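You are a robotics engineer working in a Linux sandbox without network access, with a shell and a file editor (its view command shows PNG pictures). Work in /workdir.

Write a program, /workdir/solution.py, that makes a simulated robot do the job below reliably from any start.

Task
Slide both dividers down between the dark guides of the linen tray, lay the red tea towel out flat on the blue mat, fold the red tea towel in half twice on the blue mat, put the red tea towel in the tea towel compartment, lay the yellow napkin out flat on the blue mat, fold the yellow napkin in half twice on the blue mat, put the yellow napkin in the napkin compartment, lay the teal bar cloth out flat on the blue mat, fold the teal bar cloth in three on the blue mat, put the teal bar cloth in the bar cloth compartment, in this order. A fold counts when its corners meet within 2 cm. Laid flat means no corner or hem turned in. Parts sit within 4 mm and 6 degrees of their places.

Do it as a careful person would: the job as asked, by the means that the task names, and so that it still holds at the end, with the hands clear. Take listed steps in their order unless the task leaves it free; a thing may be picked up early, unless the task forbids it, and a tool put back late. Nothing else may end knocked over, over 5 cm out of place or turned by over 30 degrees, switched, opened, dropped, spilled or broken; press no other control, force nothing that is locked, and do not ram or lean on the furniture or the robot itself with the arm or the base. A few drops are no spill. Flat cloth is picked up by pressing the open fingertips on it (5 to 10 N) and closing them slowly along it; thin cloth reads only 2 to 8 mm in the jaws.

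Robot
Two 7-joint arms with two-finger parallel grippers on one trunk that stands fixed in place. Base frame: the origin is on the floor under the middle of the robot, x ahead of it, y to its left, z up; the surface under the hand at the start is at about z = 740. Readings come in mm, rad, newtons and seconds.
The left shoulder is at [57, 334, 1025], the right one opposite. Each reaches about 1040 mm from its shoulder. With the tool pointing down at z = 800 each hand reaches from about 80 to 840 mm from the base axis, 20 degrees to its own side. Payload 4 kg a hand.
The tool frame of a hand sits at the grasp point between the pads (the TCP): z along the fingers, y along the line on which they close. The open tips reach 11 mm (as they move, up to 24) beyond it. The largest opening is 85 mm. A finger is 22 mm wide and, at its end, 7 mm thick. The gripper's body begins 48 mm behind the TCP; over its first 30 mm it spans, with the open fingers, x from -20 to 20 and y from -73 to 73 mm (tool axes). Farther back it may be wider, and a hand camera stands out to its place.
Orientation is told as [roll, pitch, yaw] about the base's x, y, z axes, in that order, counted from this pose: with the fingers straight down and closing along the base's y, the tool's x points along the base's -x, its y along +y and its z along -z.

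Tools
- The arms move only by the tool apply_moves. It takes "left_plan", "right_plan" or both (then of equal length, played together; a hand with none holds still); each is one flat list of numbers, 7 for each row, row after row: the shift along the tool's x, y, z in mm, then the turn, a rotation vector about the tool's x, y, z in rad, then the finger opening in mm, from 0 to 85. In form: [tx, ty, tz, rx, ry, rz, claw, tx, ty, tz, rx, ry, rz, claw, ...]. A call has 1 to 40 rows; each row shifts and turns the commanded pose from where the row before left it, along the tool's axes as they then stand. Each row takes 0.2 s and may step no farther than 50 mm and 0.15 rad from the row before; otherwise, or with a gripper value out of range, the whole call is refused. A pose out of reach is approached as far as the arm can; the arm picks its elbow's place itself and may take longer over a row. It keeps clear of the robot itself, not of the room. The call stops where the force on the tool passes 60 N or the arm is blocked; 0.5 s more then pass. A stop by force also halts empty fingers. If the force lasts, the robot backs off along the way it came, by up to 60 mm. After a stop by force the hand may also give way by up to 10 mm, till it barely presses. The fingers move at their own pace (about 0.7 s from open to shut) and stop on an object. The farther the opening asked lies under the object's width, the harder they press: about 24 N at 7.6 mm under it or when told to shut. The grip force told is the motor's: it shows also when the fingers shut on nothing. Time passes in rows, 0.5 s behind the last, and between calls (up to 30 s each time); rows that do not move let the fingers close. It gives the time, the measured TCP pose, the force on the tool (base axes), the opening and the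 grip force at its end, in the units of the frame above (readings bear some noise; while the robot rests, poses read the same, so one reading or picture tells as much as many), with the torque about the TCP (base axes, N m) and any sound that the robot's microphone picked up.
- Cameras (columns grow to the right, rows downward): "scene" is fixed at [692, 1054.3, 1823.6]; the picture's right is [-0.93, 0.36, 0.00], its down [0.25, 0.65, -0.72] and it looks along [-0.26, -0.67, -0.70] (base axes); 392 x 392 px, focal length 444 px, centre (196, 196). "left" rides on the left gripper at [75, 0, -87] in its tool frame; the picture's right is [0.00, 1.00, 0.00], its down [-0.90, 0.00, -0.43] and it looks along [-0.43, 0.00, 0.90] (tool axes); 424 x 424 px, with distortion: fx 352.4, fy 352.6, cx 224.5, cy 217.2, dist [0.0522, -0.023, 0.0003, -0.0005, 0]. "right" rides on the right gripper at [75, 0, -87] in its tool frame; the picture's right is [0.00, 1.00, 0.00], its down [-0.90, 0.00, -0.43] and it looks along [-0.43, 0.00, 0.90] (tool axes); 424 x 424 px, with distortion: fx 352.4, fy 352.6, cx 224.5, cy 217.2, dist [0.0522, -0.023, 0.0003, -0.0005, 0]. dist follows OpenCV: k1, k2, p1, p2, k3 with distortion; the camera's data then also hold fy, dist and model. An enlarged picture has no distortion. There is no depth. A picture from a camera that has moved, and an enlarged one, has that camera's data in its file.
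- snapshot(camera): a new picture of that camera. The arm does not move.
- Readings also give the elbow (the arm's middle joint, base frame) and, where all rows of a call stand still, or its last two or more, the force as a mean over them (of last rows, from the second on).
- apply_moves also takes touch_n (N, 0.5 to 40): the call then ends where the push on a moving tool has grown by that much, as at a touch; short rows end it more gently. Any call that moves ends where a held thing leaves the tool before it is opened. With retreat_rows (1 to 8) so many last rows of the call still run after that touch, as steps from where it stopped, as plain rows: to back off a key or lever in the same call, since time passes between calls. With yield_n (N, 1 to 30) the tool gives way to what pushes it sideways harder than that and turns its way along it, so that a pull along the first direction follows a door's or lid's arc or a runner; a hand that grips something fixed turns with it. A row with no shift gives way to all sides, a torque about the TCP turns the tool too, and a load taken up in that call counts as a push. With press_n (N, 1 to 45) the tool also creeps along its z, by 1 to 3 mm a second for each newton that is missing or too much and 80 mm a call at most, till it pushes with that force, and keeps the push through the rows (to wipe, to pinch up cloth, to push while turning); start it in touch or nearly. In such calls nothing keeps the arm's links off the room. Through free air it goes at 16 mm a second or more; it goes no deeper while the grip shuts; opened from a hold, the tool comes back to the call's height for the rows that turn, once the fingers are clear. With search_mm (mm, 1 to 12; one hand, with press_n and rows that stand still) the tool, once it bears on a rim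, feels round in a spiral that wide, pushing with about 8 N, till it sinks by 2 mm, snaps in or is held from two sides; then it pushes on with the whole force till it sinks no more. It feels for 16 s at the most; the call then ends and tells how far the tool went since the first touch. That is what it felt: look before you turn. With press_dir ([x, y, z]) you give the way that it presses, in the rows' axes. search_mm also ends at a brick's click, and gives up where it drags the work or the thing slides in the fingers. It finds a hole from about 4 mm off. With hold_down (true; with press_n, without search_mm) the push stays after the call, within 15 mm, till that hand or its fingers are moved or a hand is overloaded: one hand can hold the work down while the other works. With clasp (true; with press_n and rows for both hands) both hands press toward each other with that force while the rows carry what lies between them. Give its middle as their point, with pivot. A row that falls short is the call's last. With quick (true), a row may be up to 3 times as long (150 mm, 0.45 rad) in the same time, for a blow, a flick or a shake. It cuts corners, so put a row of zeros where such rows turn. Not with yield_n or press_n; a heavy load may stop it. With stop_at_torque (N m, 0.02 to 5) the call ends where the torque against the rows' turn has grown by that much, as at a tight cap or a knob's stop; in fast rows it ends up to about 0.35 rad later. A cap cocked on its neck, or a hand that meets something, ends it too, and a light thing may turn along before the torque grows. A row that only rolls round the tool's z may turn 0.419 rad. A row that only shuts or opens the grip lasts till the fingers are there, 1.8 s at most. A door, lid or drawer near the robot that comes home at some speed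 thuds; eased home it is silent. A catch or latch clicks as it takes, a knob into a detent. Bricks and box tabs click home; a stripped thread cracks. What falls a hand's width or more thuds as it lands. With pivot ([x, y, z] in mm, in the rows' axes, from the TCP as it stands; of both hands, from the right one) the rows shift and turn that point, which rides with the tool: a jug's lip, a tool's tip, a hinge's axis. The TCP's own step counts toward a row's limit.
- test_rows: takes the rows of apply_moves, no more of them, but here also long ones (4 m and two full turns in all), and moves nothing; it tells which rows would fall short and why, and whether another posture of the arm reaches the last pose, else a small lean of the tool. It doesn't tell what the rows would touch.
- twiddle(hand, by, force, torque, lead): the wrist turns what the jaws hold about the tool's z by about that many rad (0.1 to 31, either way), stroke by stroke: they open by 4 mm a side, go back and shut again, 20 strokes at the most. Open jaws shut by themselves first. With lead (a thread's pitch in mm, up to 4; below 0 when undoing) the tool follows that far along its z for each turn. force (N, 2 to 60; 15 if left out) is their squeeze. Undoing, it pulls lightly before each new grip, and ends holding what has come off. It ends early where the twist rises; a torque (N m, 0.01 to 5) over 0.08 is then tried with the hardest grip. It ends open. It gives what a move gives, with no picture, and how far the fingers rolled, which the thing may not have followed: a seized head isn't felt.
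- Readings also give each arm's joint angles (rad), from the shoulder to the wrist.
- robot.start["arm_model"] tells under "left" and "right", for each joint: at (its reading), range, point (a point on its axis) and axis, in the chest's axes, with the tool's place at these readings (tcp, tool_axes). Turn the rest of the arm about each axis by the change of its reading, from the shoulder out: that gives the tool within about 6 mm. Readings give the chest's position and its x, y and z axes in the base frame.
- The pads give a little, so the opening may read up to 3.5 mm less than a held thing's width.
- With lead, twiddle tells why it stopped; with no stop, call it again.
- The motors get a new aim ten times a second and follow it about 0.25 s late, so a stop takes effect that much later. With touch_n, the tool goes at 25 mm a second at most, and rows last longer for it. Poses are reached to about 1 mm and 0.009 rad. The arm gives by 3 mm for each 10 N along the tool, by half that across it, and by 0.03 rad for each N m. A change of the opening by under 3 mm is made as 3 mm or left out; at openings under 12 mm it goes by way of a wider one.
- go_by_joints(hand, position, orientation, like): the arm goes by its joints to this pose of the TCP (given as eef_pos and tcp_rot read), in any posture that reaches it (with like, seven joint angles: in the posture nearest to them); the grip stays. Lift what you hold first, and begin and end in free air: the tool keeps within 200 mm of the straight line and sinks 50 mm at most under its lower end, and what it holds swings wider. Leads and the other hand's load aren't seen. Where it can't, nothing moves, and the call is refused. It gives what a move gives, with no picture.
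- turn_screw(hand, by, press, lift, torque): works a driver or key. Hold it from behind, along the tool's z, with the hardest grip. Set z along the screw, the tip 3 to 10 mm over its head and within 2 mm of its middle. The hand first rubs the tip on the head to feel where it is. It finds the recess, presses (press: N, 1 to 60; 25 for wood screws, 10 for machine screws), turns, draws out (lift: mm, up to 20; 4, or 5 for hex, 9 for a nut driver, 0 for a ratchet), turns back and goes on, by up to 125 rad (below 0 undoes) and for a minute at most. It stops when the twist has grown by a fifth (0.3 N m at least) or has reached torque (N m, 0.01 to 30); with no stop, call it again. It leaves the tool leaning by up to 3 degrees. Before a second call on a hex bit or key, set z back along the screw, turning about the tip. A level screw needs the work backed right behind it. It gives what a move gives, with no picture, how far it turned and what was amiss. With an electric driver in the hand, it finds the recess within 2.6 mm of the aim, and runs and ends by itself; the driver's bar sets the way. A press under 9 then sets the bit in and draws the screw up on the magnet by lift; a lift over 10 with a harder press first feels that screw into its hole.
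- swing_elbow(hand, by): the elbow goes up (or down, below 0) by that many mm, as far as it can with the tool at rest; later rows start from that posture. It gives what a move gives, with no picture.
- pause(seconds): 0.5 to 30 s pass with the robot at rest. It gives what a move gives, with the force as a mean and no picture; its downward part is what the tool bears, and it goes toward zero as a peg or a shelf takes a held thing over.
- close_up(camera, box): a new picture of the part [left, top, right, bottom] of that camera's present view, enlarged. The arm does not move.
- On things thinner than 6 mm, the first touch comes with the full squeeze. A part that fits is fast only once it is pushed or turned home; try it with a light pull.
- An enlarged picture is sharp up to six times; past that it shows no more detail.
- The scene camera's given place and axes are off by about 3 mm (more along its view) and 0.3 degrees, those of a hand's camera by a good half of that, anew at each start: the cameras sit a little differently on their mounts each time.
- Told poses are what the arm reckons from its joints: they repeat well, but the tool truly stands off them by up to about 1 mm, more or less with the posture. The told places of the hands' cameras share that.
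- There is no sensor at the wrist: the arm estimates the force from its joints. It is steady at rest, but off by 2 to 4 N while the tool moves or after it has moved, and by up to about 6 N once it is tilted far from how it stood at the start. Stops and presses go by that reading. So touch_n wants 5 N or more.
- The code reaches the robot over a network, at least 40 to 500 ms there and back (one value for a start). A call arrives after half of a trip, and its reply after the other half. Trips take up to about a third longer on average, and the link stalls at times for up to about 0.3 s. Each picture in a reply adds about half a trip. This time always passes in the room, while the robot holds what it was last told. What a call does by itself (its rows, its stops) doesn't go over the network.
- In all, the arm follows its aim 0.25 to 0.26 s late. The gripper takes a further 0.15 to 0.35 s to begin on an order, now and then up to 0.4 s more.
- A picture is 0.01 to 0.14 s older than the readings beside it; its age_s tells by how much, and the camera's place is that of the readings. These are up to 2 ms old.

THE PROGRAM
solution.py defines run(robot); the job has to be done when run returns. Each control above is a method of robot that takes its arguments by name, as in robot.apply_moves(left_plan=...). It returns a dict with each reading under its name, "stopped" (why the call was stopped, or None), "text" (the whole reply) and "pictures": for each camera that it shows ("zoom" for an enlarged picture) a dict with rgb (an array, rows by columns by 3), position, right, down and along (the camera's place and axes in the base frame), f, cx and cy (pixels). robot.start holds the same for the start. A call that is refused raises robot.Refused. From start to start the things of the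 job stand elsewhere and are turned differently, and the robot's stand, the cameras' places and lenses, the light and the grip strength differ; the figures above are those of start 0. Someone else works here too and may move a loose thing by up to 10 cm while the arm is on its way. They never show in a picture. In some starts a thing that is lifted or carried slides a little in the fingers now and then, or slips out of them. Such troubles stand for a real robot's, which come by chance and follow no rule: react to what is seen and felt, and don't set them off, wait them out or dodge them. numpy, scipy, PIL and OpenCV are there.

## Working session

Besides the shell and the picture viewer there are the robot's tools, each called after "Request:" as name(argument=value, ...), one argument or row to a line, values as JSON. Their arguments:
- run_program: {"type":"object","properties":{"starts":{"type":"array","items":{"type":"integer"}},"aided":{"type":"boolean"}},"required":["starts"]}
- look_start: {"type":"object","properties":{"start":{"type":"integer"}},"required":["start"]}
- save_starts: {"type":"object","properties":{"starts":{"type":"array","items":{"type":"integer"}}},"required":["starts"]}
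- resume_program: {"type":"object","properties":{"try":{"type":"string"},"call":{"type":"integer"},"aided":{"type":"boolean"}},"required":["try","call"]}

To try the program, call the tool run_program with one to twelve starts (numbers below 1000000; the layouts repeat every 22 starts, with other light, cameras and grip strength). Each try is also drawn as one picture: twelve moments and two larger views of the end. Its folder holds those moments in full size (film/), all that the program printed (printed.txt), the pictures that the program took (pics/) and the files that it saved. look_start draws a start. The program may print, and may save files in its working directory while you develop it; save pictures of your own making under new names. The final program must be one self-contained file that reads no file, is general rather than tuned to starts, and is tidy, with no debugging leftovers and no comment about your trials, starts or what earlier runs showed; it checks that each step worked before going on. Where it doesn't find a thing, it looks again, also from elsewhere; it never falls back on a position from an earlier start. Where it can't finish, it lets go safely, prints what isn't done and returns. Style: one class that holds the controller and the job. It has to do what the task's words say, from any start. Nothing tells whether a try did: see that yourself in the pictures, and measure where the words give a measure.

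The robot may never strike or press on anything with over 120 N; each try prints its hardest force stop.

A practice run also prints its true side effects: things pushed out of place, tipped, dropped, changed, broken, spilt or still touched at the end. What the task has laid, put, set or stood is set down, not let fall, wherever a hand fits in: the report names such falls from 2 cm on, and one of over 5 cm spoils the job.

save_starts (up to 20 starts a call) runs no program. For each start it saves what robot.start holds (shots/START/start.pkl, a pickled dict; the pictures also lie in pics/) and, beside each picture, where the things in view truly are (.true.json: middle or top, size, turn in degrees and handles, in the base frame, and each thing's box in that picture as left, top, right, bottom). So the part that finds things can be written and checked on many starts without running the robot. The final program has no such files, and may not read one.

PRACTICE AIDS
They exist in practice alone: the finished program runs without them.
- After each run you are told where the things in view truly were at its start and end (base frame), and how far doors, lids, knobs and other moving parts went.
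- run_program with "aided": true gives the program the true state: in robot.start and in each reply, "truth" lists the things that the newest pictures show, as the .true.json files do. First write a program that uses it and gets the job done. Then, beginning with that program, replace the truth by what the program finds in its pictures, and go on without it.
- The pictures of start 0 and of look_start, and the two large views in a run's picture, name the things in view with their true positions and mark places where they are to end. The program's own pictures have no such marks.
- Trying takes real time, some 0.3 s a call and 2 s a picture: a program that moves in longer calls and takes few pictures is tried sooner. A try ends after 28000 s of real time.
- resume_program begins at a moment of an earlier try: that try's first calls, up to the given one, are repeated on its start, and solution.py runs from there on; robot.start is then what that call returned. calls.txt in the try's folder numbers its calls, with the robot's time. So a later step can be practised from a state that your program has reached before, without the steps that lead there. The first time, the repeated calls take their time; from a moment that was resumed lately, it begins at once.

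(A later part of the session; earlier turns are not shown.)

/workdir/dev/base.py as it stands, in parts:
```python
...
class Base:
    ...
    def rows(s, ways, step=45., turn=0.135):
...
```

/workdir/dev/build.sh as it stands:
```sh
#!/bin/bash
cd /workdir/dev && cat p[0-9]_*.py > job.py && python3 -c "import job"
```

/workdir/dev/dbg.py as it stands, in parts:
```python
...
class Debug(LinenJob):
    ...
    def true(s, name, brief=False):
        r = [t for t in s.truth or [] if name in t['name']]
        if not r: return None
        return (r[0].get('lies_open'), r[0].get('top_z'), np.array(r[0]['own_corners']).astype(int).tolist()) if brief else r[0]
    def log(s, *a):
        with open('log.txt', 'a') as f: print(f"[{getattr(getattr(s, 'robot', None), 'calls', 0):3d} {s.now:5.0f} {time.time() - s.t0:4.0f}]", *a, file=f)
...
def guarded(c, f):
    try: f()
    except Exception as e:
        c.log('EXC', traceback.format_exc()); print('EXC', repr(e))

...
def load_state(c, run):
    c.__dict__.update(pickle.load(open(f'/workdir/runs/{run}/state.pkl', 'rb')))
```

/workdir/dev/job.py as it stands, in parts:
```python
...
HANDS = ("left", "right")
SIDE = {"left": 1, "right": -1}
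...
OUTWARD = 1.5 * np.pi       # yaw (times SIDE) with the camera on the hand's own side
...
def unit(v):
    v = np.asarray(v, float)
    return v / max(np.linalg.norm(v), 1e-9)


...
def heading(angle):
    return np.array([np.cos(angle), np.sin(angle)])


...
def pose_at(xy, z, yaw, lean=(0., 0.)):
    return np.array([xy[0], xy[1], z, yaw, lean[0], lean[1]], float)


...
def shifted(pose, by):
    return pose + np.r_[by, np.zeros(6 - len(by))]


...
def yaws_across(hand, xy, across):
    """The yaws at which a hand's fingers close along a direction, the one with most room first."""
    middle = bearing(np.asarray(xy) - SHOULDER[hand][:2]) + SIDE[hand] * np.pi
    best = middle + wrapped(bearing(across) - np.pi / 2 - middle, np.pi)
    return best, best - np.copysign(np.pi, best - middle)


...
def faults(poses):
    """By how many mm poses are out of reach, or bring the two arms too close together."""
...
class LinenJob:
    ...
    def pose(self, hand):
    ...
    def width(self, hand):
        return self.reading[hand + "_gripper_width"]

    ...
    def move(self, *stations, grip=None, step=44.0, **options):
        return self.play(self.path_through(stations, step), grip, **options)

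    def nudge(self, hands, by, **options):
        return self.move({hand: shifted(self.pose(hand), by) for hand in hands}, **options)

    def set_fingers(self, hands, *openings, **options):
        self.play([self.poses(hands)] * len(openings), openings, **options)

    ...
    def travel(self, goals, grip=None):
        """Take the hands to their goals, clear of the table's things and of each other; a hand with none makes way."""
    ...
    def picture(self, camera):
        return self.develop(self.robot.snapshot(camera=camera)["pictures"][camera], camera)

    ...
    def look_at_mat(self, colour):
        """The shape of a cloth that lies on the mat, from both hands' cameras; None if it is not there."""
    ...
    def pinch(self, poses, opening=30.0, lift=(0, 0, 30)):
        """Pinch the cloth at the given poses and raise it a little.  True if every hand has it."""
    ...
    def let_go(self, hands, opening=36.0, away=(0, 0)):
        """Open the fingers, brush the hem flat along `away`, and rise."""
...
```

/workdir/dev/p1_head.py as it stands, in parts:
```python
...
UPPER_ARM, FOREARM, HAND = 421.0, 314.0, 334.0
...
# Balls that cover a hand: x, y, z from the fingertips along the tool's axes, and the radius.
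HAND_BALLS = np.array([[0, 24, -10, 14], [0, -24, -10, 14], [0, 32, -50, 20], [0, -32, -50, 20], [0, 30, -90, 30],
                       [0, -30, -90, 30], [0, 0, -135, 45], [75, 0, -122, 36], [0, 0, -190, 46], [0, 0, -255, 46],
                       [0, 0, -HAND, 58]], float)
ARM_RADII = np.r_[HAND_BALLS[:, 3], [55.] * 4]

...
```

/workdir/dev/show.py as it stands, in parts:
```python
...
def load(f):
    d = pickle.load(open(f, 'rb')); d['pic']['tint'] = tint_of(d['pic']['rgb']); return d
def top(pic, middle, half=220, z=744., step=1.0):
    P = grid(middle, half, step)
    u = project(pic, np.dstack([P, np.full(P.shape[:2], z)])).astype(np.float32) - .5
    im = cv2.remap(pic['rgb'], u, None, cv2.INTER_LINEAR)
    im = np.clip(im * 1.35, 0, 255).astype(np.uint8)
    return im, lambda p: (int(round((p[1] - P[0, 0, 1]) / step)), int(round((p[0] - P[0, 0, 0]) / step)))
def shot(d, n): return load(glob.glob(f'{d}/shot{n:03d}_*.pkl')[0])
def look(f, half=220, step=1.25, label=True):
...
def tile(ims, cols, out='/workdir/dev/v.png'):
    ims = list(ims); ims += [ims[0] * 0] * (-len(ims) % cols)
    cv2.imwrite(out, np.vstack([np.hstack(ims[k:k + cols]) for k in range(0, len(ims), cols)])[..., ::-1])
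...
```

View /workdir/dev/v.png

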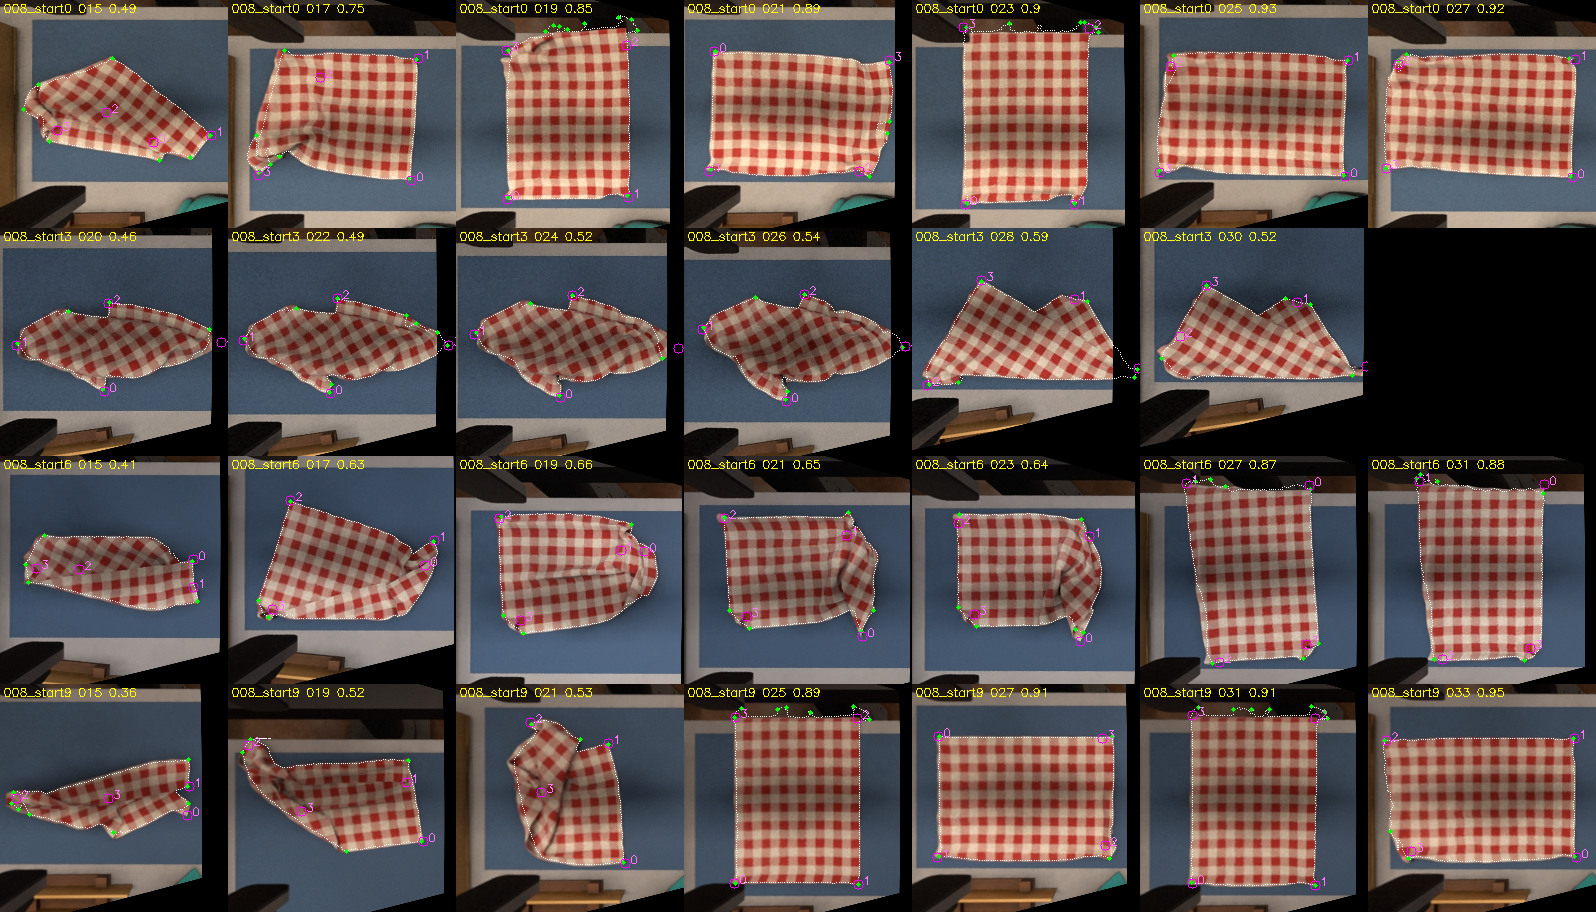

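```bash
cd /workdir && python3 - <<'E'
import sys; sys.path.insert(0,'/workdir/dev')
from show import *
ims=[]
for s in (1,4,7,10):
    fs=sorted(glob.glob(f'runs/008_start{s}/look*.pkl'))[:7]
    row=[look(f,half=205,step=1.8,label=False) for f in fs]; row+=[row[0]*0]*(7-len(row)); ims+=row
tile(ims,7)
for f in sorted(glob.glob('runs/008_start*/look*.pkl')):
    L=pickle.load(open(f,'rb')); T=L['truth']
    if T and T['lies_open']>0.88:
        q=np.array(T['own_corners']); print(f[5:],T['lies_open'],T['top_z'],np.linalg.norm(q-np.roll(q,1,0),axis=1).round(),q[:,2])
E
sed -n 4,8p runs/008_start1/log.txt | cut -c1-200; tail -14 runs/008_start10/log.txt | head -8 | cut -c1-420
```

```text
008_start0/look021.pkl 0.89 765.0 [388. 265. 330. 254.] [743. 743. 743. 746.]
008_start0/look023.pkl 0.9 763.0 [389. 241. 389. 276.] [743. 743. 715. 718.]
008_start0/look025.pkl 0.93 774.0 [408. 255. 391. 233.] [743. 744. 743. 745.]
008_start0/look027.pkl 0.92 769.0 [410. 260. 388. 231.] [743. 752. 743. 744.]
008_start1/look021.pkl 0.95 775.0 [249. 273. 262. 236.] [744. 743. 747. 775.]
008_start1/look023.pkl 0.96 771.0 [261. 262. 272. 244.] [743. 743. 744. 771.]
008_start1/look025.pkl 0.96 774.0 [254. 272. 257. 240.] [743. 743. 747. 774.]
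008_start1/look027.pkl 0.96 773.0 [263. 261. 270. 241.] [743. 743. 745. 773.]
008_start10/look019.pkl 0.94 766.0 [247. 268. 259. 252.] [743. 743. 743. 766.]
008_start10/look021.pkl 0.95 766.0 [252. 251. 274. 250.] [743. 744. 743. 766.]
008_start10/look023.pkl 0.95 766.0 [246. 256. 274. 242.] [743. 744. 743. 766.]
008_start10/look025.pkl 0.94 766.0 [253. 250. 267. 245.] [743. 745. 743. 766.]
008_start10/look027.pkl 0.91 767.0 [247. 237. 271. 219.] [743. 742. 743. 767.]
008_start11/look022.pkl 1.0 753.0 [248. 242. 238. 242.] [745. 745. 745. 752.]
008_start2/look019.pkl 0.93 758.0 [239. 175. 182. 242.] [745. 745. 745. 749.]
008_start2/look021.pkl 0.99 752.0 [244. 246. 242. 243.] [745. 745. 745. 747.]
008_start5/look017.pkl 1.0 752.0 [240. 248. 245. 245.] [745. 745. 745. 748.]
008_start7/look023.pkl 0.93 758.0 [263. 275. 270. 248.] [743. 743. 748. 743.]
008_start7/look025.pkl 0.97 755.0 [264. 276. 262. 269.] [743. 743. 748. 743.]
008_start7/look027.pkl 0.98 754.0 [262. 277. 263. 269.] [743. 743. 748. 743.]
008_start7/look029.pkl 0.93 757.0 [253. 276. 261. 269.] [743. 743. 748. 743.]
008_start8/look020.pkl 1.0 750.0 [249. 245. 243. 245.] [749. 745. 745. 745.]
008_start9/look025.pkl 0.89 755.0 [367. 272. 367. 267.] [743. 743. 700. 704.]
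008_start9/look027.pkl 0.91 766.0 [361. 267. 369. 236.] [743. 744. 747. 743.]
008_start9/look031.pkl 0.91 755.0 [371. 271. 370. 271.] [743. 744. 702. 704.]
008_start9/look033.pkl 0.95 760.0 [363. 263. 414. 250.] [744. 744. 743. 743.]
[  6    29   31]     . apply 12  l[493  51 792] w19.5 F[0.  0.7 1. ] r[ 490 -128  791] w19.5 F[0.1 0.8 0.3]
[  7    33   34]     . apply 14 {'press_n': 8} l[493  52 766] w19.5 F[-2.3  1.6  9.4] r[ 490 -129  766] w19.5 F[-1.2 -0.6  8. ]
[  8    35   36]     . apply 8  l[620 177 867] w85.0 F[-0.1  0.2  1.1] r[ 620 -253  867] w85.0 F[ 0.7  0.9 -0.4]
[ 11    39   42]     . apply 12  l[ 531   92 1052] w85.0 F[0.6 0.2 1.2] r[ 530 -167 1051] w85.0 F[ 2.1  0.7 -1.2]
[ 14    43   47]     . apply 12  l[379 186 870] w85.0 F[-0.7  0.  -0.3] r[ 380 -262  870] w84.6 F[ 0.3 -0.2  0.1]
[108   269  613] < lay_by_two True
[108   269  613] EXC Traceback (most recent call last):
  File "/workdir/dev/dbg.py", line 67, in guarded
    try: f()
         ~^^
  File "solution.py", line 9, in go
    quad = c.spread(colour, 7)
  File "/workdir/dev/dbg.py", line 44, in g
```

View /workdir/dev/v.png

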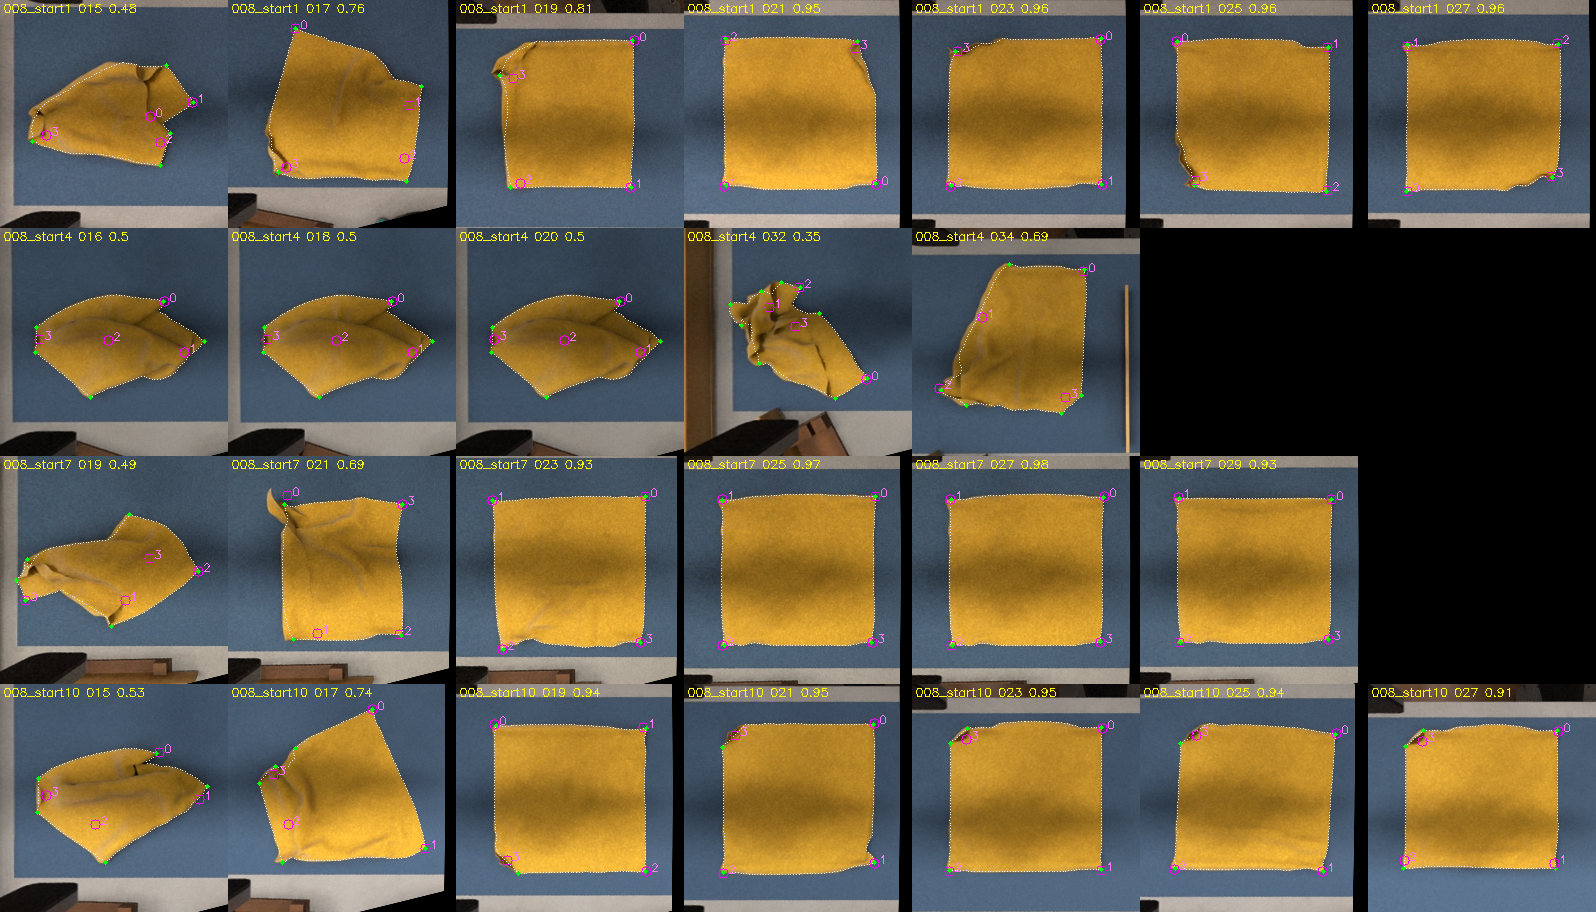

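```bash
cd /workdir && python3 - <<'E'
import sys; sys.path.insert(0,'/workdir/dev')
from show import *
ims=[]
for s,ns in ((1,(15,21,23,27)),(10,(15,19,21,27))):
  for v in (0,1):
    for n in ns:
        L=pickle.load(open(f'runs/008_start{s}/look{n:03d}.pkl','rb'))
        p=np.array(L['truth']['own_corners'][3],float)
        im,px=top(shot(f'runs/008_start{s}',L['shots'][v])['pic'],p[:2],50,z=755.,step=0.5)
        ims.append(im)
tile(ims,8)
E
grep -n "press_n" -A1 runs/008_start{1,10}/log.txt | grep -v '^--' | cut -c6-170 | awk 'NR%2==1' | head -20; grep -B3 -A1 "passed its limit" runs/008_start10/log.txt | cut -c1-200
```

```text
008_start1/log.txt:5:[  7    33   34]     . apply 14 {'press_n': 8} l[493  52 766] w19.5 F[-2.3  1.6  9.4] r[ 490 -129  766] w19.5 F[-1.2 -0.6  8. ]
008_start1/log.txt:19:[ 26    68  105]     . apply 6 {'press_n': 8} l[479 409 765] w2.3 F[1.  0.  8.6]
008_start1/log.txt:36:[ 37    94  207]     . apply 6 {'press_n': 8} l[578 -29 768] w2.7 F[-0.9 -0.1  7.6] r[ 547 -214  767] w2.0 F[-0.9 -0.1  8.7]
008_start1/log.txt:52:[ 48   120  289]     . apply 6 {'press_n': 8} l[404 -78 767] w4.7 F[-0.7  1.7  8. ] r[ 552 -117  767] w2.3 F[0.6 1.4 7.7]
008_start1/log.txt:68:[ 59   147  354]     . apply 6 {'press_n': 8} l[350  74 767] w2.0 F[0.3 0.2 7.9] r[585  71 767] w2.0 F[0.8 0.3 7.9]
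008_start1/log.txt:84:[ 70   176  421]     . apply 6 {'press_n': 8} l[ 601 -117  767] w2.3 F[0.5 0.3 7.1] r[ 368 -115  767] w2.0 F[0.4 0.7 9.6]
008_start1/log.txt:100:[ 81   207  502]     . apply 6 {'press_n': 8} l[604 126 767] w2.3 F[-0.7 -0.7  9.6] r[370 129 767] w2.0 F[ 1.3 -3.1  8.5]
008_start1/log.txt:116:[ 92   237  585]     . apply 6 {'press_n': 8} l[615 121 767] w2.3 F[-0.3 -0.5  8. ] r[383 128 767] w2.0 F[ 0.3 -1.3  7.7]
008_start1/log.txt:132:[103   264  654]     . apply 6 {'press_n': 8} l[ 382 -129  767] w2.0 F[1.2 2.2 8.8] r[ 614 -130  767] w2.0 F[-0.7 -0.9  7.8]
008_start10/log.txt:5:[  7    32   41]     . apply 14 {'press_n': 8} l[492 -47 766] w20.0 F[-2.7  2.8  7.2] r[ 492 -227  766] w20.4 F[0.  0.2 7.9]
008_start10/log.txt:19:[ 26    68  102]     . apply 6 {'press_n': 8} l[437 328 765] w2.4 F[-1.4  0.7  7.9]
008_start10/log.txt:36:[ 37    97  184]     . apply 6 {'press_n': 8} l[514 -58 769] w1.6 F[-1.8 -0.8  7.6] r[ 618 -212  768] w2.8 F[-0.8  0.5  7.9]
008_start10/log.txt:52:[ 48   124  240]     . apply 6 {'press_n': 8} l[610  35 768] w2.0 F[-0.5  1.1  7.7] r[392 -50 767] w2.0 F[0.1 0.  8. ]
008_start10/log.txt:68:[ 59   150  294]     . apply 6 {'press_n': 8} l[383  24 768] w2.0 F[-0.6 -0.2  6.7] r[612  26 767] w2.0 F[-0.8 -0.2  8. ]
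008_start10/log.txt:84:[ 70   178  360]     . apply 6 {'press_n': 8} l[370  24 767] w3.6 F[-1.3 -0.5  6.9] r[ 371 -167  767] w5.2 F[1.1 1.4 6.9]
008_start10/log.txt:100:[ 81   204  431]     . apply 6 {'press_n': 8} l[578  -3 768] w6.4 F[-3.2  1.6  8.4] r[ 582 -245  767] w4.0 F[-1.3  1.5  7.6]
008_start10/log.txt:116:[ 92   230  496]     . apply 6 {'press_n': 8} l[390  34 767] w3.2 F[-2.7 -0.1  6.1] r[ 376 -158  767] w2.0 F[-1.6  0.   9.7]
008_start10/log.txt:132:[103   258  578]     . apply 6 {'press_n': 8} l[569  -4 768] w6.8 F[-1.4  1.2  8. ] r[ 569 -248  767] w8.8 F[ 0.3 -0.2  8. ]
[101   249  548]     . apply 7  l[570  -2 827] w29.6 F[-1.1 -0.2 -1.2] r[ 569 -248  827] w30.4 F[ 0.   1.1 -2.5]
[102   250  550]     . apply 2  l[569  -3 774] w29.6 F[-0.5  0.9  0. ] r[ 568 -248  774] w30.4 F[ 0.4 -0.5 -0.3]
[103   258  578]     . apply 6 {'press_n': 8} l[569  -4 768] w6.8 F[-1.4  1.2  8. ] r[ 569 -248  767] w8.8 F[ 0.3 -0.2  8. ]
[104   259  583]     . apply 1  l[569  -4 771] w2.0 F[-0.8  0.  -0.3] r[ 568 -248  770] w2.4 F[0.6 1.4 0.5] stops so far: 1, the hardest at 60 N stopped in row 1 (right hand): the force on the tool pa
[104   259  583] < pinch True
```

View /workdir/dev/v.png

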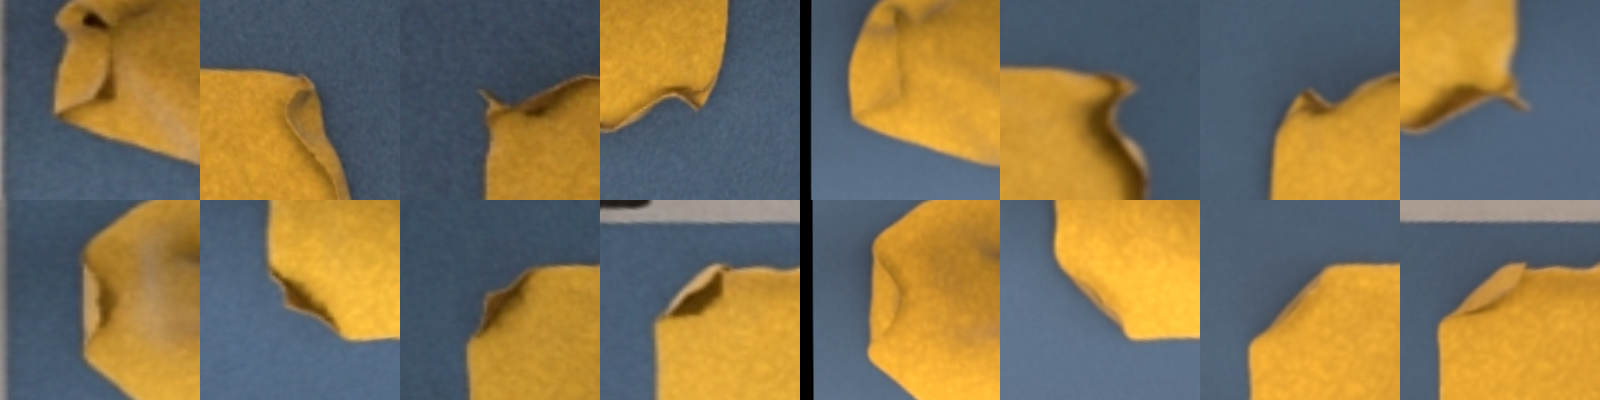

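```bash
cd /workdir && sed -n '/\[ 33 /,/\[ 85 /p' runs/008_start4/log.txt | grep -v "look_at\|  Q\| T (" | cut -c1-190 | head -70
```

```text
[ 33    89  150]     . apply 2  l[ 469 -271  838] w36.0 F[0.4 0.8 0.3]
[ 33    89  150] < drag_out True
[ 33    89  150] < fetch True
[ 34    93  153]     . apply 13  l[ 441   16 1097] w85.2 F[0.  1.2 0.9] r[ 440 -194 1095] w84.9 F[-0.2 -2.3  0. ]
[ 36    93  155] > lay_by_two {left: [474.02  -5.39 742.     4.17   0.09   0.15], right: [445.37 -52.99 742.    -5.25  -0.09  -0.15]} 36 None
[ 36    93  155] > pinch {left: [474.02  -5.39 742.     4.17   0.09   0.15], right: [445.37 -52.99 742.    -5.25  -0.09  -0.15]} 36
[ 37    96  157]     . apply 8  l[478   1 826] w36.0 F[1.3 9.4 3.4] r[443 -62 825] w36.3 F[-1.8 -8.6 -1.9]
[ 37    96  157] < pinch False
[ 37    96  157] > give_up_hold [left, right]
[ 38    98  160]     . apply 2  l[477   2 782] w36.0 F[0.7 5.7 3.7] r[443 -62 780] w36.3 F[-0.9 -8.4 -2.3]
[ 39    99  163]     . apply 1  l[477   2 782] w36.0 F[0.8 5.8 3.5] r[443 -62 780] w36.3 F[-1.2 -8.3 -1.7]
[ 40   100  166]     . apply 2  l[477   2 842] w36.0 F[2.2 7.  3. ] r[443 -62 840] w36.3 F[ -3.7 -10.2  -2.8]
[ 40   100  166] < lay_by_two False
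[ 41   102  168]     . apply 8  l[ 438    6 1096] w84.9 F[ 0.5 -1.6 -0.1] r[ 442 -187 1100] w85.2 F[-1.5 -2.3 -0.1]
[ 43   102  170] > lay_by_two {left: [474.17  -3.53 742.     4.19   0.08   0.14], right: [445.34 -53.02 742.    -5.24  -0.08  -0.14]} 36 None
[ 43   102  170] > pinch {left: [474.17  -3.53 742.     4.19   0.08   0.14], right: [445.34 -53.02 742.    -5.24  -0.08  -0.14]} 36
[ 44   106  173]     . apply 8  l[477   5 825] w36.0 F[0.4 6.7 1.1] r[442 -61 825] w36.0 F[-1.4 -6.7 -0.6]
[ 44   106  173] < pinch False
[ 44   106  173] > give_up_hold [left, right]
[ 45   108  175]     . apply 2  l[477   5 781] w36.0 F[1.  6.8 1.7] r[442 -61 782] w36.0 F[-3.4 -7.3  1.4]
[ 46   109  178]     . apply 1  l[477   5 781] w36.0 F[1.2 6.9 1.4] r[442 -61 782] w36.0 F[-3.6 -7.4  1.9]
[ 47   110  181]     . apply 2  l[478   5 841] w36.0 F[ 0.8  6.2 -0.2] r[442 -60 841] w36.0 F[-3.8 -6.5  1.3]
[ 47   110  181] < lay_by_two False
[ 48   112  184]     . apply 8  l[ 439    8 1099] w85.2 F[-0.7  0.7  0.2] r[ 442 -189 1098] w84.9 F[-1.  -1.6  1. ]
[ 50   112  186] > lay_by_two {left: [473.47  -3.94 742.     4.19   0.08   0.15], right: [445.11 -53.26 742.    -5.23  -0.08  -0.15]} 36 None
[ 50   112  186] > pinch {left: [473.47  -3.94 742.     4.19   0.08   0.15], right: [445.11 -53.26 742.    -5.23  -0.08  -0.15]} 36
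[ 51   116  188]     . apply 8  l[476   4 823] w36.3 F[0.6 6.2 1. ] r[441 -61 826] w36.0 F[-2.2 -7.1  1.7]
[ 52   118  191]     . apply 2  l[476   5 773] w36.3 F[ 1.8 12.6 -1.5] r[442 -60 776] w36.0 F[ -2.2 -12.6   2.3]
[ 53   122  207]     . apply 6 {'press_n': 8} l[477   4 767] w2.5 F[ 1.6 17.3  5.6] r[443 -60 770] w1.2 F[ -4.9 -16.9   5.9]
[ 54   123  211]     . apply 1  l[477   4 795] w2.5 F[ 3.1 13.9  1. ] r[443 -60 798] w1.2 F[ -6.  -15.7   0.2]
[ 54   123  211] < pinch True
[ 55   127  226]     . apply 12  l[ 657  -12 1110] w2.5 F[ 6.5 34.1 -3.3] r[ 658  -79 1114] w0.9 F[ -8.8 -35.2   0.4]
[ 56   128  230]     . apply 17  l[ 651  -12 1116] w2.5 F[13.4 33.3  6.6] r[ 661  -80 1126] w0.9 F[-14.  -37.5  -5. ] right hand out of reach, approached as far as the arm can: row 1 (row 1:
[ 56   128  230] > give_up_hold [left, right]
[ 57   131  246]     . apply 12  l[640  -7 772] w2.5 F[-0.9 -1.   2.4] r[632 -87 769] w0.9 F[-1.5 -3.4  7.8]
[ 58   134  257]     . apply 1  l[642  -6 773] w36.0 F[-1.1  0.3  1.4] r[633 -88 770] w35.6 F[-1.5 -2.8  2.3]
[ 59   135  262]     . apply 2  l[641  -4 832] w36.3 F[-0.5  4.  -0.7] r[629 -87 825] w35.6 F[-2.9 -5.5 -1.2]
[ 59   135  262] < lay_by_two False
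[ 60   138  265]     . apply 9  l[ 442   12 1097] w85.2 F[ 1.2 -0.1  2.3] r[ 441 -190 1098] w84.9 F[-2.7  0.  -1.6]
[ 62   138  267] > fetch yellow
[ 64   142  270]     . apply 6  l[ 656  -63 1096] w85.2 F[-0.8  0.6  0.8] r[ 441 -190 1098] w84.9 F[-2.6 -1.1 -0.5]
[ 66   144  272]     . apply 1  l[ 666  -68 1095] w85.2 F[-0.9  1.1  0.7] r[ 441 -190 1098] w84.9 F[-2.1 -1.  -0.7]
[ 67   144  273] > drag_out {right: [ 700.58 -145.96  742.     -2.67    0.      0.  ]}
[ 68   149  277]     . apply 13  l[ 398  398 1065] w85.2 F[ 0.6 -0.1  2.2] r[ 440 -191 1098] w84.9 F[-0.4 -0.6  0.2]
[ 68   149  277] > pinch {right: [ 700.58 -145.96  742.     -2.67    0.      0.  ]} 40
[ 69   153  281]     . apply 17  l[ 398  398 1065] w40.0 F[1.7 0.1 2.6] r[ 702 -146  826] w40.0 F[ 1.3 -2.  -0.5]
[ 70   154  284]     . apply 2  r[ 700 -146  774] w40.0 F[-3.2 -1.6 -0.3]
[ 71   157  297]     . apply 6 {'press_n': 8} r[ 704 -148  772] w15.2 F[ 1.4 -5.   8.2]
[ 72   159  303]     . apply 1  r[ 700 -146  795] w5.9 F[-2.5 -1.8 -2.5]
[ 72   159  303] < pinch True
[ 73   162  308]     . apply 12  r[ 470 -291 1141] w5.9 F[-3.1 -1.6 -0.9]
[ 74   166  314]     . apply 14  r[470  94 776] w5.9 F[-1.6 -3.   0.9]
[ 75   168  316]     . apply 1  r[470  94 777] w36.0 F[-1.9 -2.7  1.4]
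[ 76   169  317]     . apply 2  r[470  93 837] w36.0 F[-3.8 -2.3 -1.4]
[ 76   169  317] < drag_out True
[ 76   169  317] < fetch True
[ 77   174  320]     . apply 13  l[ 440   17 1097] w85.2 F[0.  0.1 1.1] r[ 441 -194 1094] w84.9 F[-4.9 -1.7  0.1]
[ 79   174  322] > fetch yellow
[ 81   178  325]     . apply 6  l[ 665  -65 1095] w85.2 F[-0.3 -1.9 -1.5] r[ 441 -194 1095] w84.9 F[-4.3 -1.7  0.8]
[ 83   181  328]     . apply 1  l[ 667  -65 1095] w85.2 F[-1.3 -0.7 -1.2] r[ 440 -195 1095] w84.9 F[-3.5 -1.3  0.4]
[ 84   181  329] > drag_out {left: [709.08 -33.51 742.     2.31  -0.07   0.08]}
[ 85   184  331]     . apply 7  l[ 667  -66 1096] w85.2 F[-0.5 -1.7 -0.6] r[ 399 -490 1067] w84.9 F[-0.9 -0.5  1.1]
```

```bash
cd /workdir && grep -n " T (" runs/008_start10/log.txt | cut -c1-150; cat > solution.py <<'E'
import sys; sys.path.insert(0, '/workdir/dev')
from dbg import *
def run(robot):
    c = Debug(robot); load_state(c, '008_start10')
    def look(tag):
        s = c.look_at_mat('yellow'); T = c.true('yellow'); c.log('RES', tag, T['lies_open'], T['top_z'], T['own_corners']); return np.array(T['own_corners'], float)
    def wipe(q, press, start=60, end=-12):
        a, b = q[2, :2], q[0, :2]; corner = a + b - q[1, :2]; out = unit(corner - q[1, :2])
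        hand = 'right' if corner[1] < c.mat[1] else 'left'
        yaw = yaws_across(hand, corner, out)[0]
        c.travel({hand: pose_at(corner - start * out, c.level + 30, yaw)}, 0)
        c.move({hand: pose_at(corner - start * out, c.level + 4, yaw)})
        if press:
            c.set_fingers([hand], 0, 0, 0, press_n=press)
            c.move({hand: shifted(c.pose(hand), (start - end) * out)}, step=8, press_n=press)
        else:
            c.move({hand: shifted(c.pose(hand), (start - end) * out)}, step=8)
        c.nudge([hand], [0, 0, 50])
    def go():
        q = look('start')
        wipe(q, 0); q = look('brush')
        wipe(q, 3, 45); q = look('press3')
        # hand clearance
        for lean, inner, turn in ((0, (0, 0), 0), (0.17, (0, 0), 0), (0.3, (0, 0), 0), (0, (1, 0), 0), (0.25, (1, 0), 0), (0.17, (0, 0), -0.55), (0, (.5, .5), 0)):
            def poses(apart): 
                u = heading(np.pi / 2 + turn)
                return {h: pose_at(np.array([460, -30]) + SIDE[h] * apart / 2 * u, 900, SIDE[h] * (OUTWARD - np.pi * i) + turn, SIDE[h] * lean * u) for h, i in zip(HANDS, inner)}
            c.travel(poses(300), 36); c.move(poses(210 if sum(inner) else 140))
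            c.move(poses(20), step=3, touch_n=6)
            p = c.poses(); c.log('CLEAR', lean, inner, turn, np.linalg.norm(p['left'][:3] - p['right'][:3]), faults(p)[-1], c.reading['text'][-200:])
            if turn: c.picture('scene'); robot.close_up(camera='scene', box=[120, 100, 260, 240])
            c.move(poses(300))
    guarded(c, go)
E
```

```text
30:[ 34    82  146]   T (0.53, 783.0, [[444, -117, 745], [527, -45, 745], [573, -231, 743], [520, -320, 757]])
46:[ 45   114  226]   T (0.74, 767.0, [[371, -43, 743], [621, 54, 743], [579, -194, 743], [488, -221, 766]])
62:[ 56   140  278]   T (0.94, 766.0, [[361, -231, 743], [367, 37, 743], [626, 42, 743], [606, -208, 766]])
78:[ 67   166  332]   T (0.95, 766.0, [[351, 42, 743], [602, 43, 744], [621, -230, 743], [373, -208, 766]])
94:[ 78   192  402]   T (0.95, 766.0, [[339, 16, 743], [595, 14, 744], [597, -260, 743], [358, -228, 766]])
110:[ 89   218  470]   T (0.94, 766.0, [[375, 56, 743], [624, 31, 745], [620, -236, 743], [379, -196, 766]])
126:[100   246  545]   T (0.91, 767.0, [[337, 15, 743], [574, 9, 742], [570, -262, 743], [355, -230, 767]])
```

Request:
resume_program(
  try="008_start10",
  call=54,
  aided=true,
)

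```text
start 10: the program ran to its end; ended at 245 s after 48 calls; force stops 0; side effects: none; picture: runs/009_start10/film.png
truly, at the start (base frame, mm): bamboo divider middle [738.0, -247.0, 766.0], turned -92.0 degrees; bamboo divider middle [788.0, -248.0, 766.0], turned -92.0 degrees; red tea towel middle [638.0, 249.0, 757.0], its own corners [[732.0, 296.0, 741.0], [762.0, 239.0, 745.0], [671.0, 126.0, 741.0], [484.0, 271.0, 745.0]], 26% lying open; blue mat top [490.0, -140.0, 742.0], turned -90.0 degrees; tea towel compartment top [726.0, -560.0, 748.0], turned -90.0 degrees; yellow napkin middle [391.0, 241.0, 755.0], its own corners [[360.0, 334.0, 741.0], [354.0, 203.0, 741.0], [439.0, 118.0, 741.0], [437.0, 353.0, 741.0]], 36% lying open; napkin compartment top [545.0, -560.0, 748.0], turned -90.0 degrees; teal bar cloth middle [782.0, 27.0, 763.0], its own corners [[840.0, 48.0, 743.0], [773.0, -30.0, 743.0], [847.0, 23.0, 754.0], [742.0, 139.0, 746.0]], 26% lying open; bar cloth compartment top [394.0, -560.0, 748.0], turned -90.0 degrees; divider rest middle [763.0, -247.0, 750.0], turned -92.0 degrees; bamboo linen tray middle [575.0, -560.0, 764.0], turned -90.0 degrees
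truly, at the end (base frame, mm): bamboo divider middle [738.0, -247.0, 766.0], turned -92.0 degrees; bamboo divider middle [788.0, -248.0, 766.0], turned -92.0 degrees; red tea towel middle [638.0, 249.0, 757.0], its own corners [[732.0, 296.0, 741.0], [762.0, 239.0, 745.0], [671.0, 126.0, 742.0], [484.0, 284.0, 748.0]], 26% lying open; blue mat top [490.0, -140.0, 742.0], turned -90.0 degrees; tea towel compartment top [726.0, -560.0, 748.0], turned -90.0 degrees; yellow napkin middle [563.0, -163.0, 743.0], its own corners [[426.0, -296.0, 743.0], [433.0, -28.0, 744.0], [700.0, -26.0, 741.0], [689.0, -292.0, 762.0]], 97% lying open; napkin compartment top [545.0, -560.0, 748.0], turned -90.0 degrees; teal bar cloth middle [782.0, 27.0, 763.0], its own corners [[840.0, 48.0, 743.0], [773.0, -30.0, 743.0], [847.0, 23.0, 754.0], [742.0, 139.0, 746.0]], 26% lying open; bar cloth compartment top [394.0, -560.0, 748.0], turned -90.0 degrees; divider rest middle [763.0, -247.0, 750.0], turned -92.0 degrees; bamboo linen tray middle [575.0, -560.0, 764.0], turned -90.0 degrees
```

```bash
cd /workdir && grep "RES\|CLEAR" runs/009_start10/log.txt | cut -c1-330; grep "press_n" runs/009_start10/log.txt | cut -c1-200;  ls runs/009_start10/pics runs/009_start10/film | head -40; python3 - <<'E'
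import sys; sys.path.insert(0,'/workdir/dev')
from show import *
ims=[]
for f in sorted(glob.glob('runs/009_start10/look*.pkl')):
    L=pickle.load(open(f,'rb')); p=np.array(L['truth']['own_corners'][3],float)
    for v in (0,1): ims.append(top(shot('runs/009_start10',L['shots'][v])['pic'],p[:2],50,z=750.,step=0.4)[0])
z=cv2.imread(sorted(glob.glob('runs/009_start10/pics/*zoom*.png'))[-1])[...,::-1]
ims=np.vstack([np.hstack(ims[0::2]),np.hstack(ims[1::2])]); z=cv2.resize(z,(500,500))
cv2.imwrite('dev/v.png',np.hstack([ims,z])[...,::-1])
E
```

```text
[  3   141    3] RES start 0.94 766.0 [[361.0, -231.0, 743.0], [367.0, 37.0, 743.0], [626.0, 42.0, 743.0], [606.0, -208.0, 766.0]]
[ 10   156   28] RES brush 0.97 763.0 [[388.0, -259.0, 743.0], [393.0, 10.0, 744.0], [660.0, 12.0, 743.0], [649.0, -253.0, 763.0]]
[ 18   172   56] RES press3 0.97 762.0 [[426.0, -296.0, 743.0], [433.0, -28.0, 744.0], [700.0, -26.0, 741.0], [689.0, -292.0, 762.0]]
[ 21   181   65] CLEAR 0 (0, 0) 0 105.63556700241914 21.357689212681606 0.0, 0.0, 1.0]]
[ 25   189   72] CLEAR 0.17 (0, 0) 0 67.47004406679727 0.0 .0, 0.0, 1.0]]
[ 29   197   83] CLEAR 0.3 (0, 0) 0 36.56898698095236 0.0 .0, 0.0, 1.0]]
[ 33   210  100] CLEAR 0 (1, 0) 0 148.90389347764562 17.01992929763263 .0, 0.0, 1.0]]
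[ 37   219  110] CLEAR 0.25 (1, 0) 0 78.61852961495657 22.15430367928579 0, 0.0, 1.0]]
[ 41   230  121] CLEAR 0.17 (0, 0) -0.55 66.82089098613102 0.0 0, 0.0, 1.0]]
[ 46   244  135] CLEAR 0 (0.5, 0.5) 0 134.2490319837257 0.0 .0, 0.0, 1.0]]
[ 13   164   38]     . apply 3 {'press_n': 3} r[ 623 -226  767] w0.0 F[ 0.4 -0.6  3.3]
[ 14   166   46]     . apply 8 {'press_n': 3} r[ 663 -265  767] w0.0 F[-1.5  2.1  2.4]
runs/009_start10/film:
00_0s.png
01_24s.png
02_48s.png
03_68s.png
04_83s.png
05_106s.png
06_120s.png
07_148s.png
08_166s.png
09_189s.png
10_231s.png
11_245s.png

runs/009_start10/pics:
073_left.json
073_left.png
074_right.json
074_right.png
082_left.json
082_left.png
083_right.json
083_right.png
091_left.json
091_left.png
092_right.json
092_right.png
120_scene.json
120_scene.png
121_zoom.json
121_zoom.png
```

View /workdir/dev/v.png

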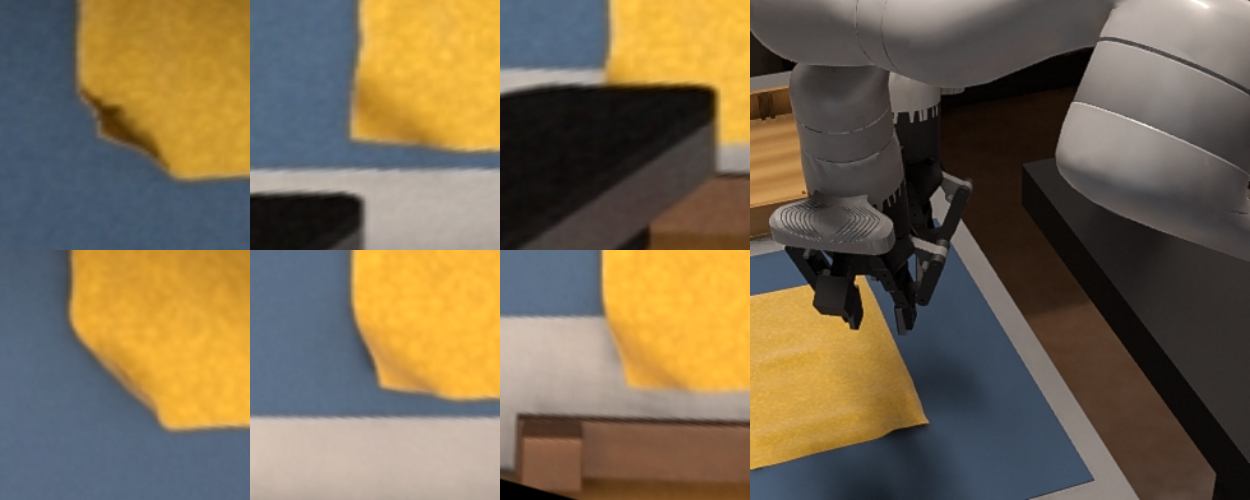

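```bash
cd /workdir && python3 - <<'E'
s=open('dev/p1_head.py').read()
a=s.index('HAND_BALLS = '); b=s.index('ARM_RADII')
s=s[:a]+'''HAND_BALLS = np.array([[0, 24, -10, 14], [0, -24, -10, 14], [0, 36, -50, 20], [0, -36, -50, 20], [0, 40, -85, 28],
                       [0, -40, -85, 28], [0, 0, -120, 55], [62, 0, -130, 35], [40, 20, -190, 38], [40, -20, -190, 38],
                       [0, 0, -190, 52], [0, 0, -255, 50], [0, 0, -HAND, 55]], float)
'''+s[b:]
open('dev/p1_head.py','w').write(s)
E
dev/build.sh; cat > solution.py <<'E'
import sys; sys.path.insert(0, '/workdir/dev')
from dbg import *
def run(robot):
    c = Debug(robot); load_state(c, '008_start10')
    def look(tag):
        s = c.look_at_mat('yellow'); T = c.true('yellow'); c.log('RES', tag, T['lies_open'], T['top_z'], T['own_corners']); return np.array(T['own_corners'], float)
    def frame(q, k):
        corner = q[k, :2] if k != 3 else q[2, :2] + q[0, :2] - q[1, :2]
        a, b = unit(q[(k + 1) % 4, :2] - corner), unit(q[k - 1, :2] - corner)
        return corner, a, b, 'right' if corner[1] < c.mat[1] else 'left'
    def iron(q, k, press, start=45, wide=70):
        corner, a, b, hand = frame(q, k); inw = unit(a + b)
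        yaw = yaws_across(hand, corner, inw)[0]
        c.travel({hand: pose_at(corner + start * inw, c.level + 40, yaw)}, 0)
        c.move({hand: pose_at(corner + start * inw, c.level + 6, yaw)})
        c.set_fingers([hand], 0, 0, 0, 0, 14, 24, 34, 44, 54, wide, wide, wide, wide, wide, press_n=press)
        c.nudge([hand], [0, 0, 50])
    def test(q, k, u, v, diag, opening):
        corner, a, b, hand = frame(q, k); inw = unit(a + b) if diag else a
        yaw = yaws_across(hand, corner, inw)[0]
        p = pose_at(corner + u * a + v * b, c.level, yaw)
        c.pinch({hand: p}, opening, np.r_[10 * inw, 30]); w = c.width(hand)
        c.move({hand: shifted(p, np.r_[40 * inw, 70])}); robot.pause(seconds=3)
        c.move({hand: shifted(p, np.r_[0 * inw, 6])}, step=30); c.let_go([hand]); return w
    def go():
        q = look('start')
        iron(q, 3, 3); q = look('iron3')
        iron(q, 3, 10, 38, 60); q = look('iron10')
        w = test(q, 0, 11, 11, True, 30), test(q, 1, 17, 17, True, 40), test(q, 2, 20, 20, False, 42); q = look(f'pinches {w}')
        for k in range(3): iron(q, k, 6, 40, 64)
        q = look('ironed')
    guarded(c, go)
E
```

```text
(no output)
```

Request:
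resume_program(
  try="008_start10",
  call=54,
  aided=true,
)

```text
start 10: the program ran to its end; ended at 290 s after 62 calls; force stops 0; side effects: none; picture: runs/010_start10/film.png
truly, at the start (base frame, mm): bamboo divider middle [738.0, -247.0, 766.0], turned -92.0 degrees; bamboo divider middle [788.0, -248.0, 766.0], turned -92.0 degrees; red tea towel middle [638.0, 249.0, 757.0], its own corners [[732.0, 296.0, 741.0], [762.0, 239.0, 745.0], [671.0, 126.0, 741.0], [484.0, 271.0, 745.0]], 26% lying open; blue mat top [490.0, -140.0, 742.0], turned -90.0 degrees; tea towel compartment top [726.0, -560.0, 748.0], turned -90.0 degrees; yellow napkin middle [391.0, 241.0, 755.0], its own corners [[360.0, 334.0, 741.0], [354.0, 203.0, 741.0], [439.0, 118.0, 741.0], [437.0, 353.0, 741.0]], 36% lying open; napkin compartment top [545.0, -560.0, 748.0], turned -90.0 degrees; teal bar cloth middle [782.0, 27.0, 763.0], its own corners [[840.0, 48.0, 743.0], [773.0, -30.0, 743.0], [847.0, 23.0, 754.0], [742.0, 139.0, 746.0]], 26% lying open; bar cloth compartment top [394.0, -560.0, 748.0], turned -90.0 degrees; divider rest middle [763.0, -247.0, 750.0], turned -92.0 degrees; bamboo linen tray middle [575.0, -560.0, 764.0], turned -90.0 degrees
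truly, at the end (base frame, mm): bamboo divider middle [738.0, -247.0, 766.0], turned -92.0 degrees; bamboo divider middle [788.0, -248.0, 766.0], turned -92.0 degrees; red tea towel middle [638.0, 249.0, 757.0], its own corners [[732.0, 296.0, 741.0], [762.0, 239.0, 745.0], [671.0, 126.0, 742.0], [484.0, 284.0, 748.0]], 26% lying open; blue mat top [490.0, -140.0, 742.0], turned -90.0 degrees; tea towel compartment top [726.0, -560.0, 748.0], turned -90.0 degrees; yellow napkin middle [473.0, -102.0, 744.0], its own corners [[348.0, -240.0, 743.0], [347.0, 21.0, 744.0], [604.0, 34.0, 743.0], [609.0, -225.0, 758.0]], 96% lying open; napkin compartment top [545.0, -560.0, 748.0], turned -90.0 degrees; teal bar cloth middle [782.0, 27.0, 763.0], its own corners [[840.0, 48.0, 743.0], [773.0, -30.0, 743.0], [847.0, 23.0, 754.0], [742.0, 139.0, 746.0]], 26% lying open; bar cloth compartment top [394.0, -560.0, 748.0], turned -90.0 degrees; divider rest middle [763.0, -247.0, 750.0], turned -92.0 degrees
```

```bash
cd /workdir && cat > dev/corners.py <<'E'
import sys; sys.path.insert(0,'/workdir/dev')
from show import *
d=sys.argv[1]; rows=[]
for f in sorted(glob.glob(d+'/look*.pkl')):
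    L=pickle.load(open(f,'rb')); q=np.array(L['truth']['own_corners'],float); row=[]
    for p in q:
        v=0 if p[1]<L['mat'][1] else 1
        for v in (v,1-v): row.append(top(shot(d,L['shots'][v])['pic'],p[:2],45,z=746.,step=0.6)[0])
    rows.append(np.hstack(row))
cv2.imwrite('/workdir/dev/v.png',np.vstack(rows)[...,::-1])
E
grep "RES\|EXC" runs/010_start10/log.txt | cut -c1-230; python3 dev/corners.py runs/010_start10
```

```text
[  3   141    3] RES start 0.94 766.0 [[361.0, -231.0, 743.0], [367.0, 37.0, 743.0], [626.0, 42.0, 743.0], [606.0, -208.0, 766.0]]
[ 10   159   30] RES iron3 0.97 767.0 [[369.0, -242.0, 743.0], [370.0, 27.0, 744.0], [637.0, 32.0, 743.0], [620.0, -223.0, 767.0]]
[ 17   185   79] RES iron10 0.96 758.0 [[379.0, -253.0, 743.0], [380.0, 17.0, 744.0], [648.0, 21.0, 743.0], [644.0, -248.0, 758.0]]
[ 44   248  196] RES pinches (0.0, 2.4, 2.4) 0.95 762.0 [[376.0, -239.0, 743.0], [378.0, 21.0, 744.0], [632.0, 32.0, 743.0], [637.0, -229.0, 758.0]]
[ 59   289  267] RES ironed 0.96 759.0 [[348.0, -240.0, 743.0], [347.0, 21.0, 744.0], [604.0, 34.0, 743.0], [609.0, -225.0, 758.0]]
```

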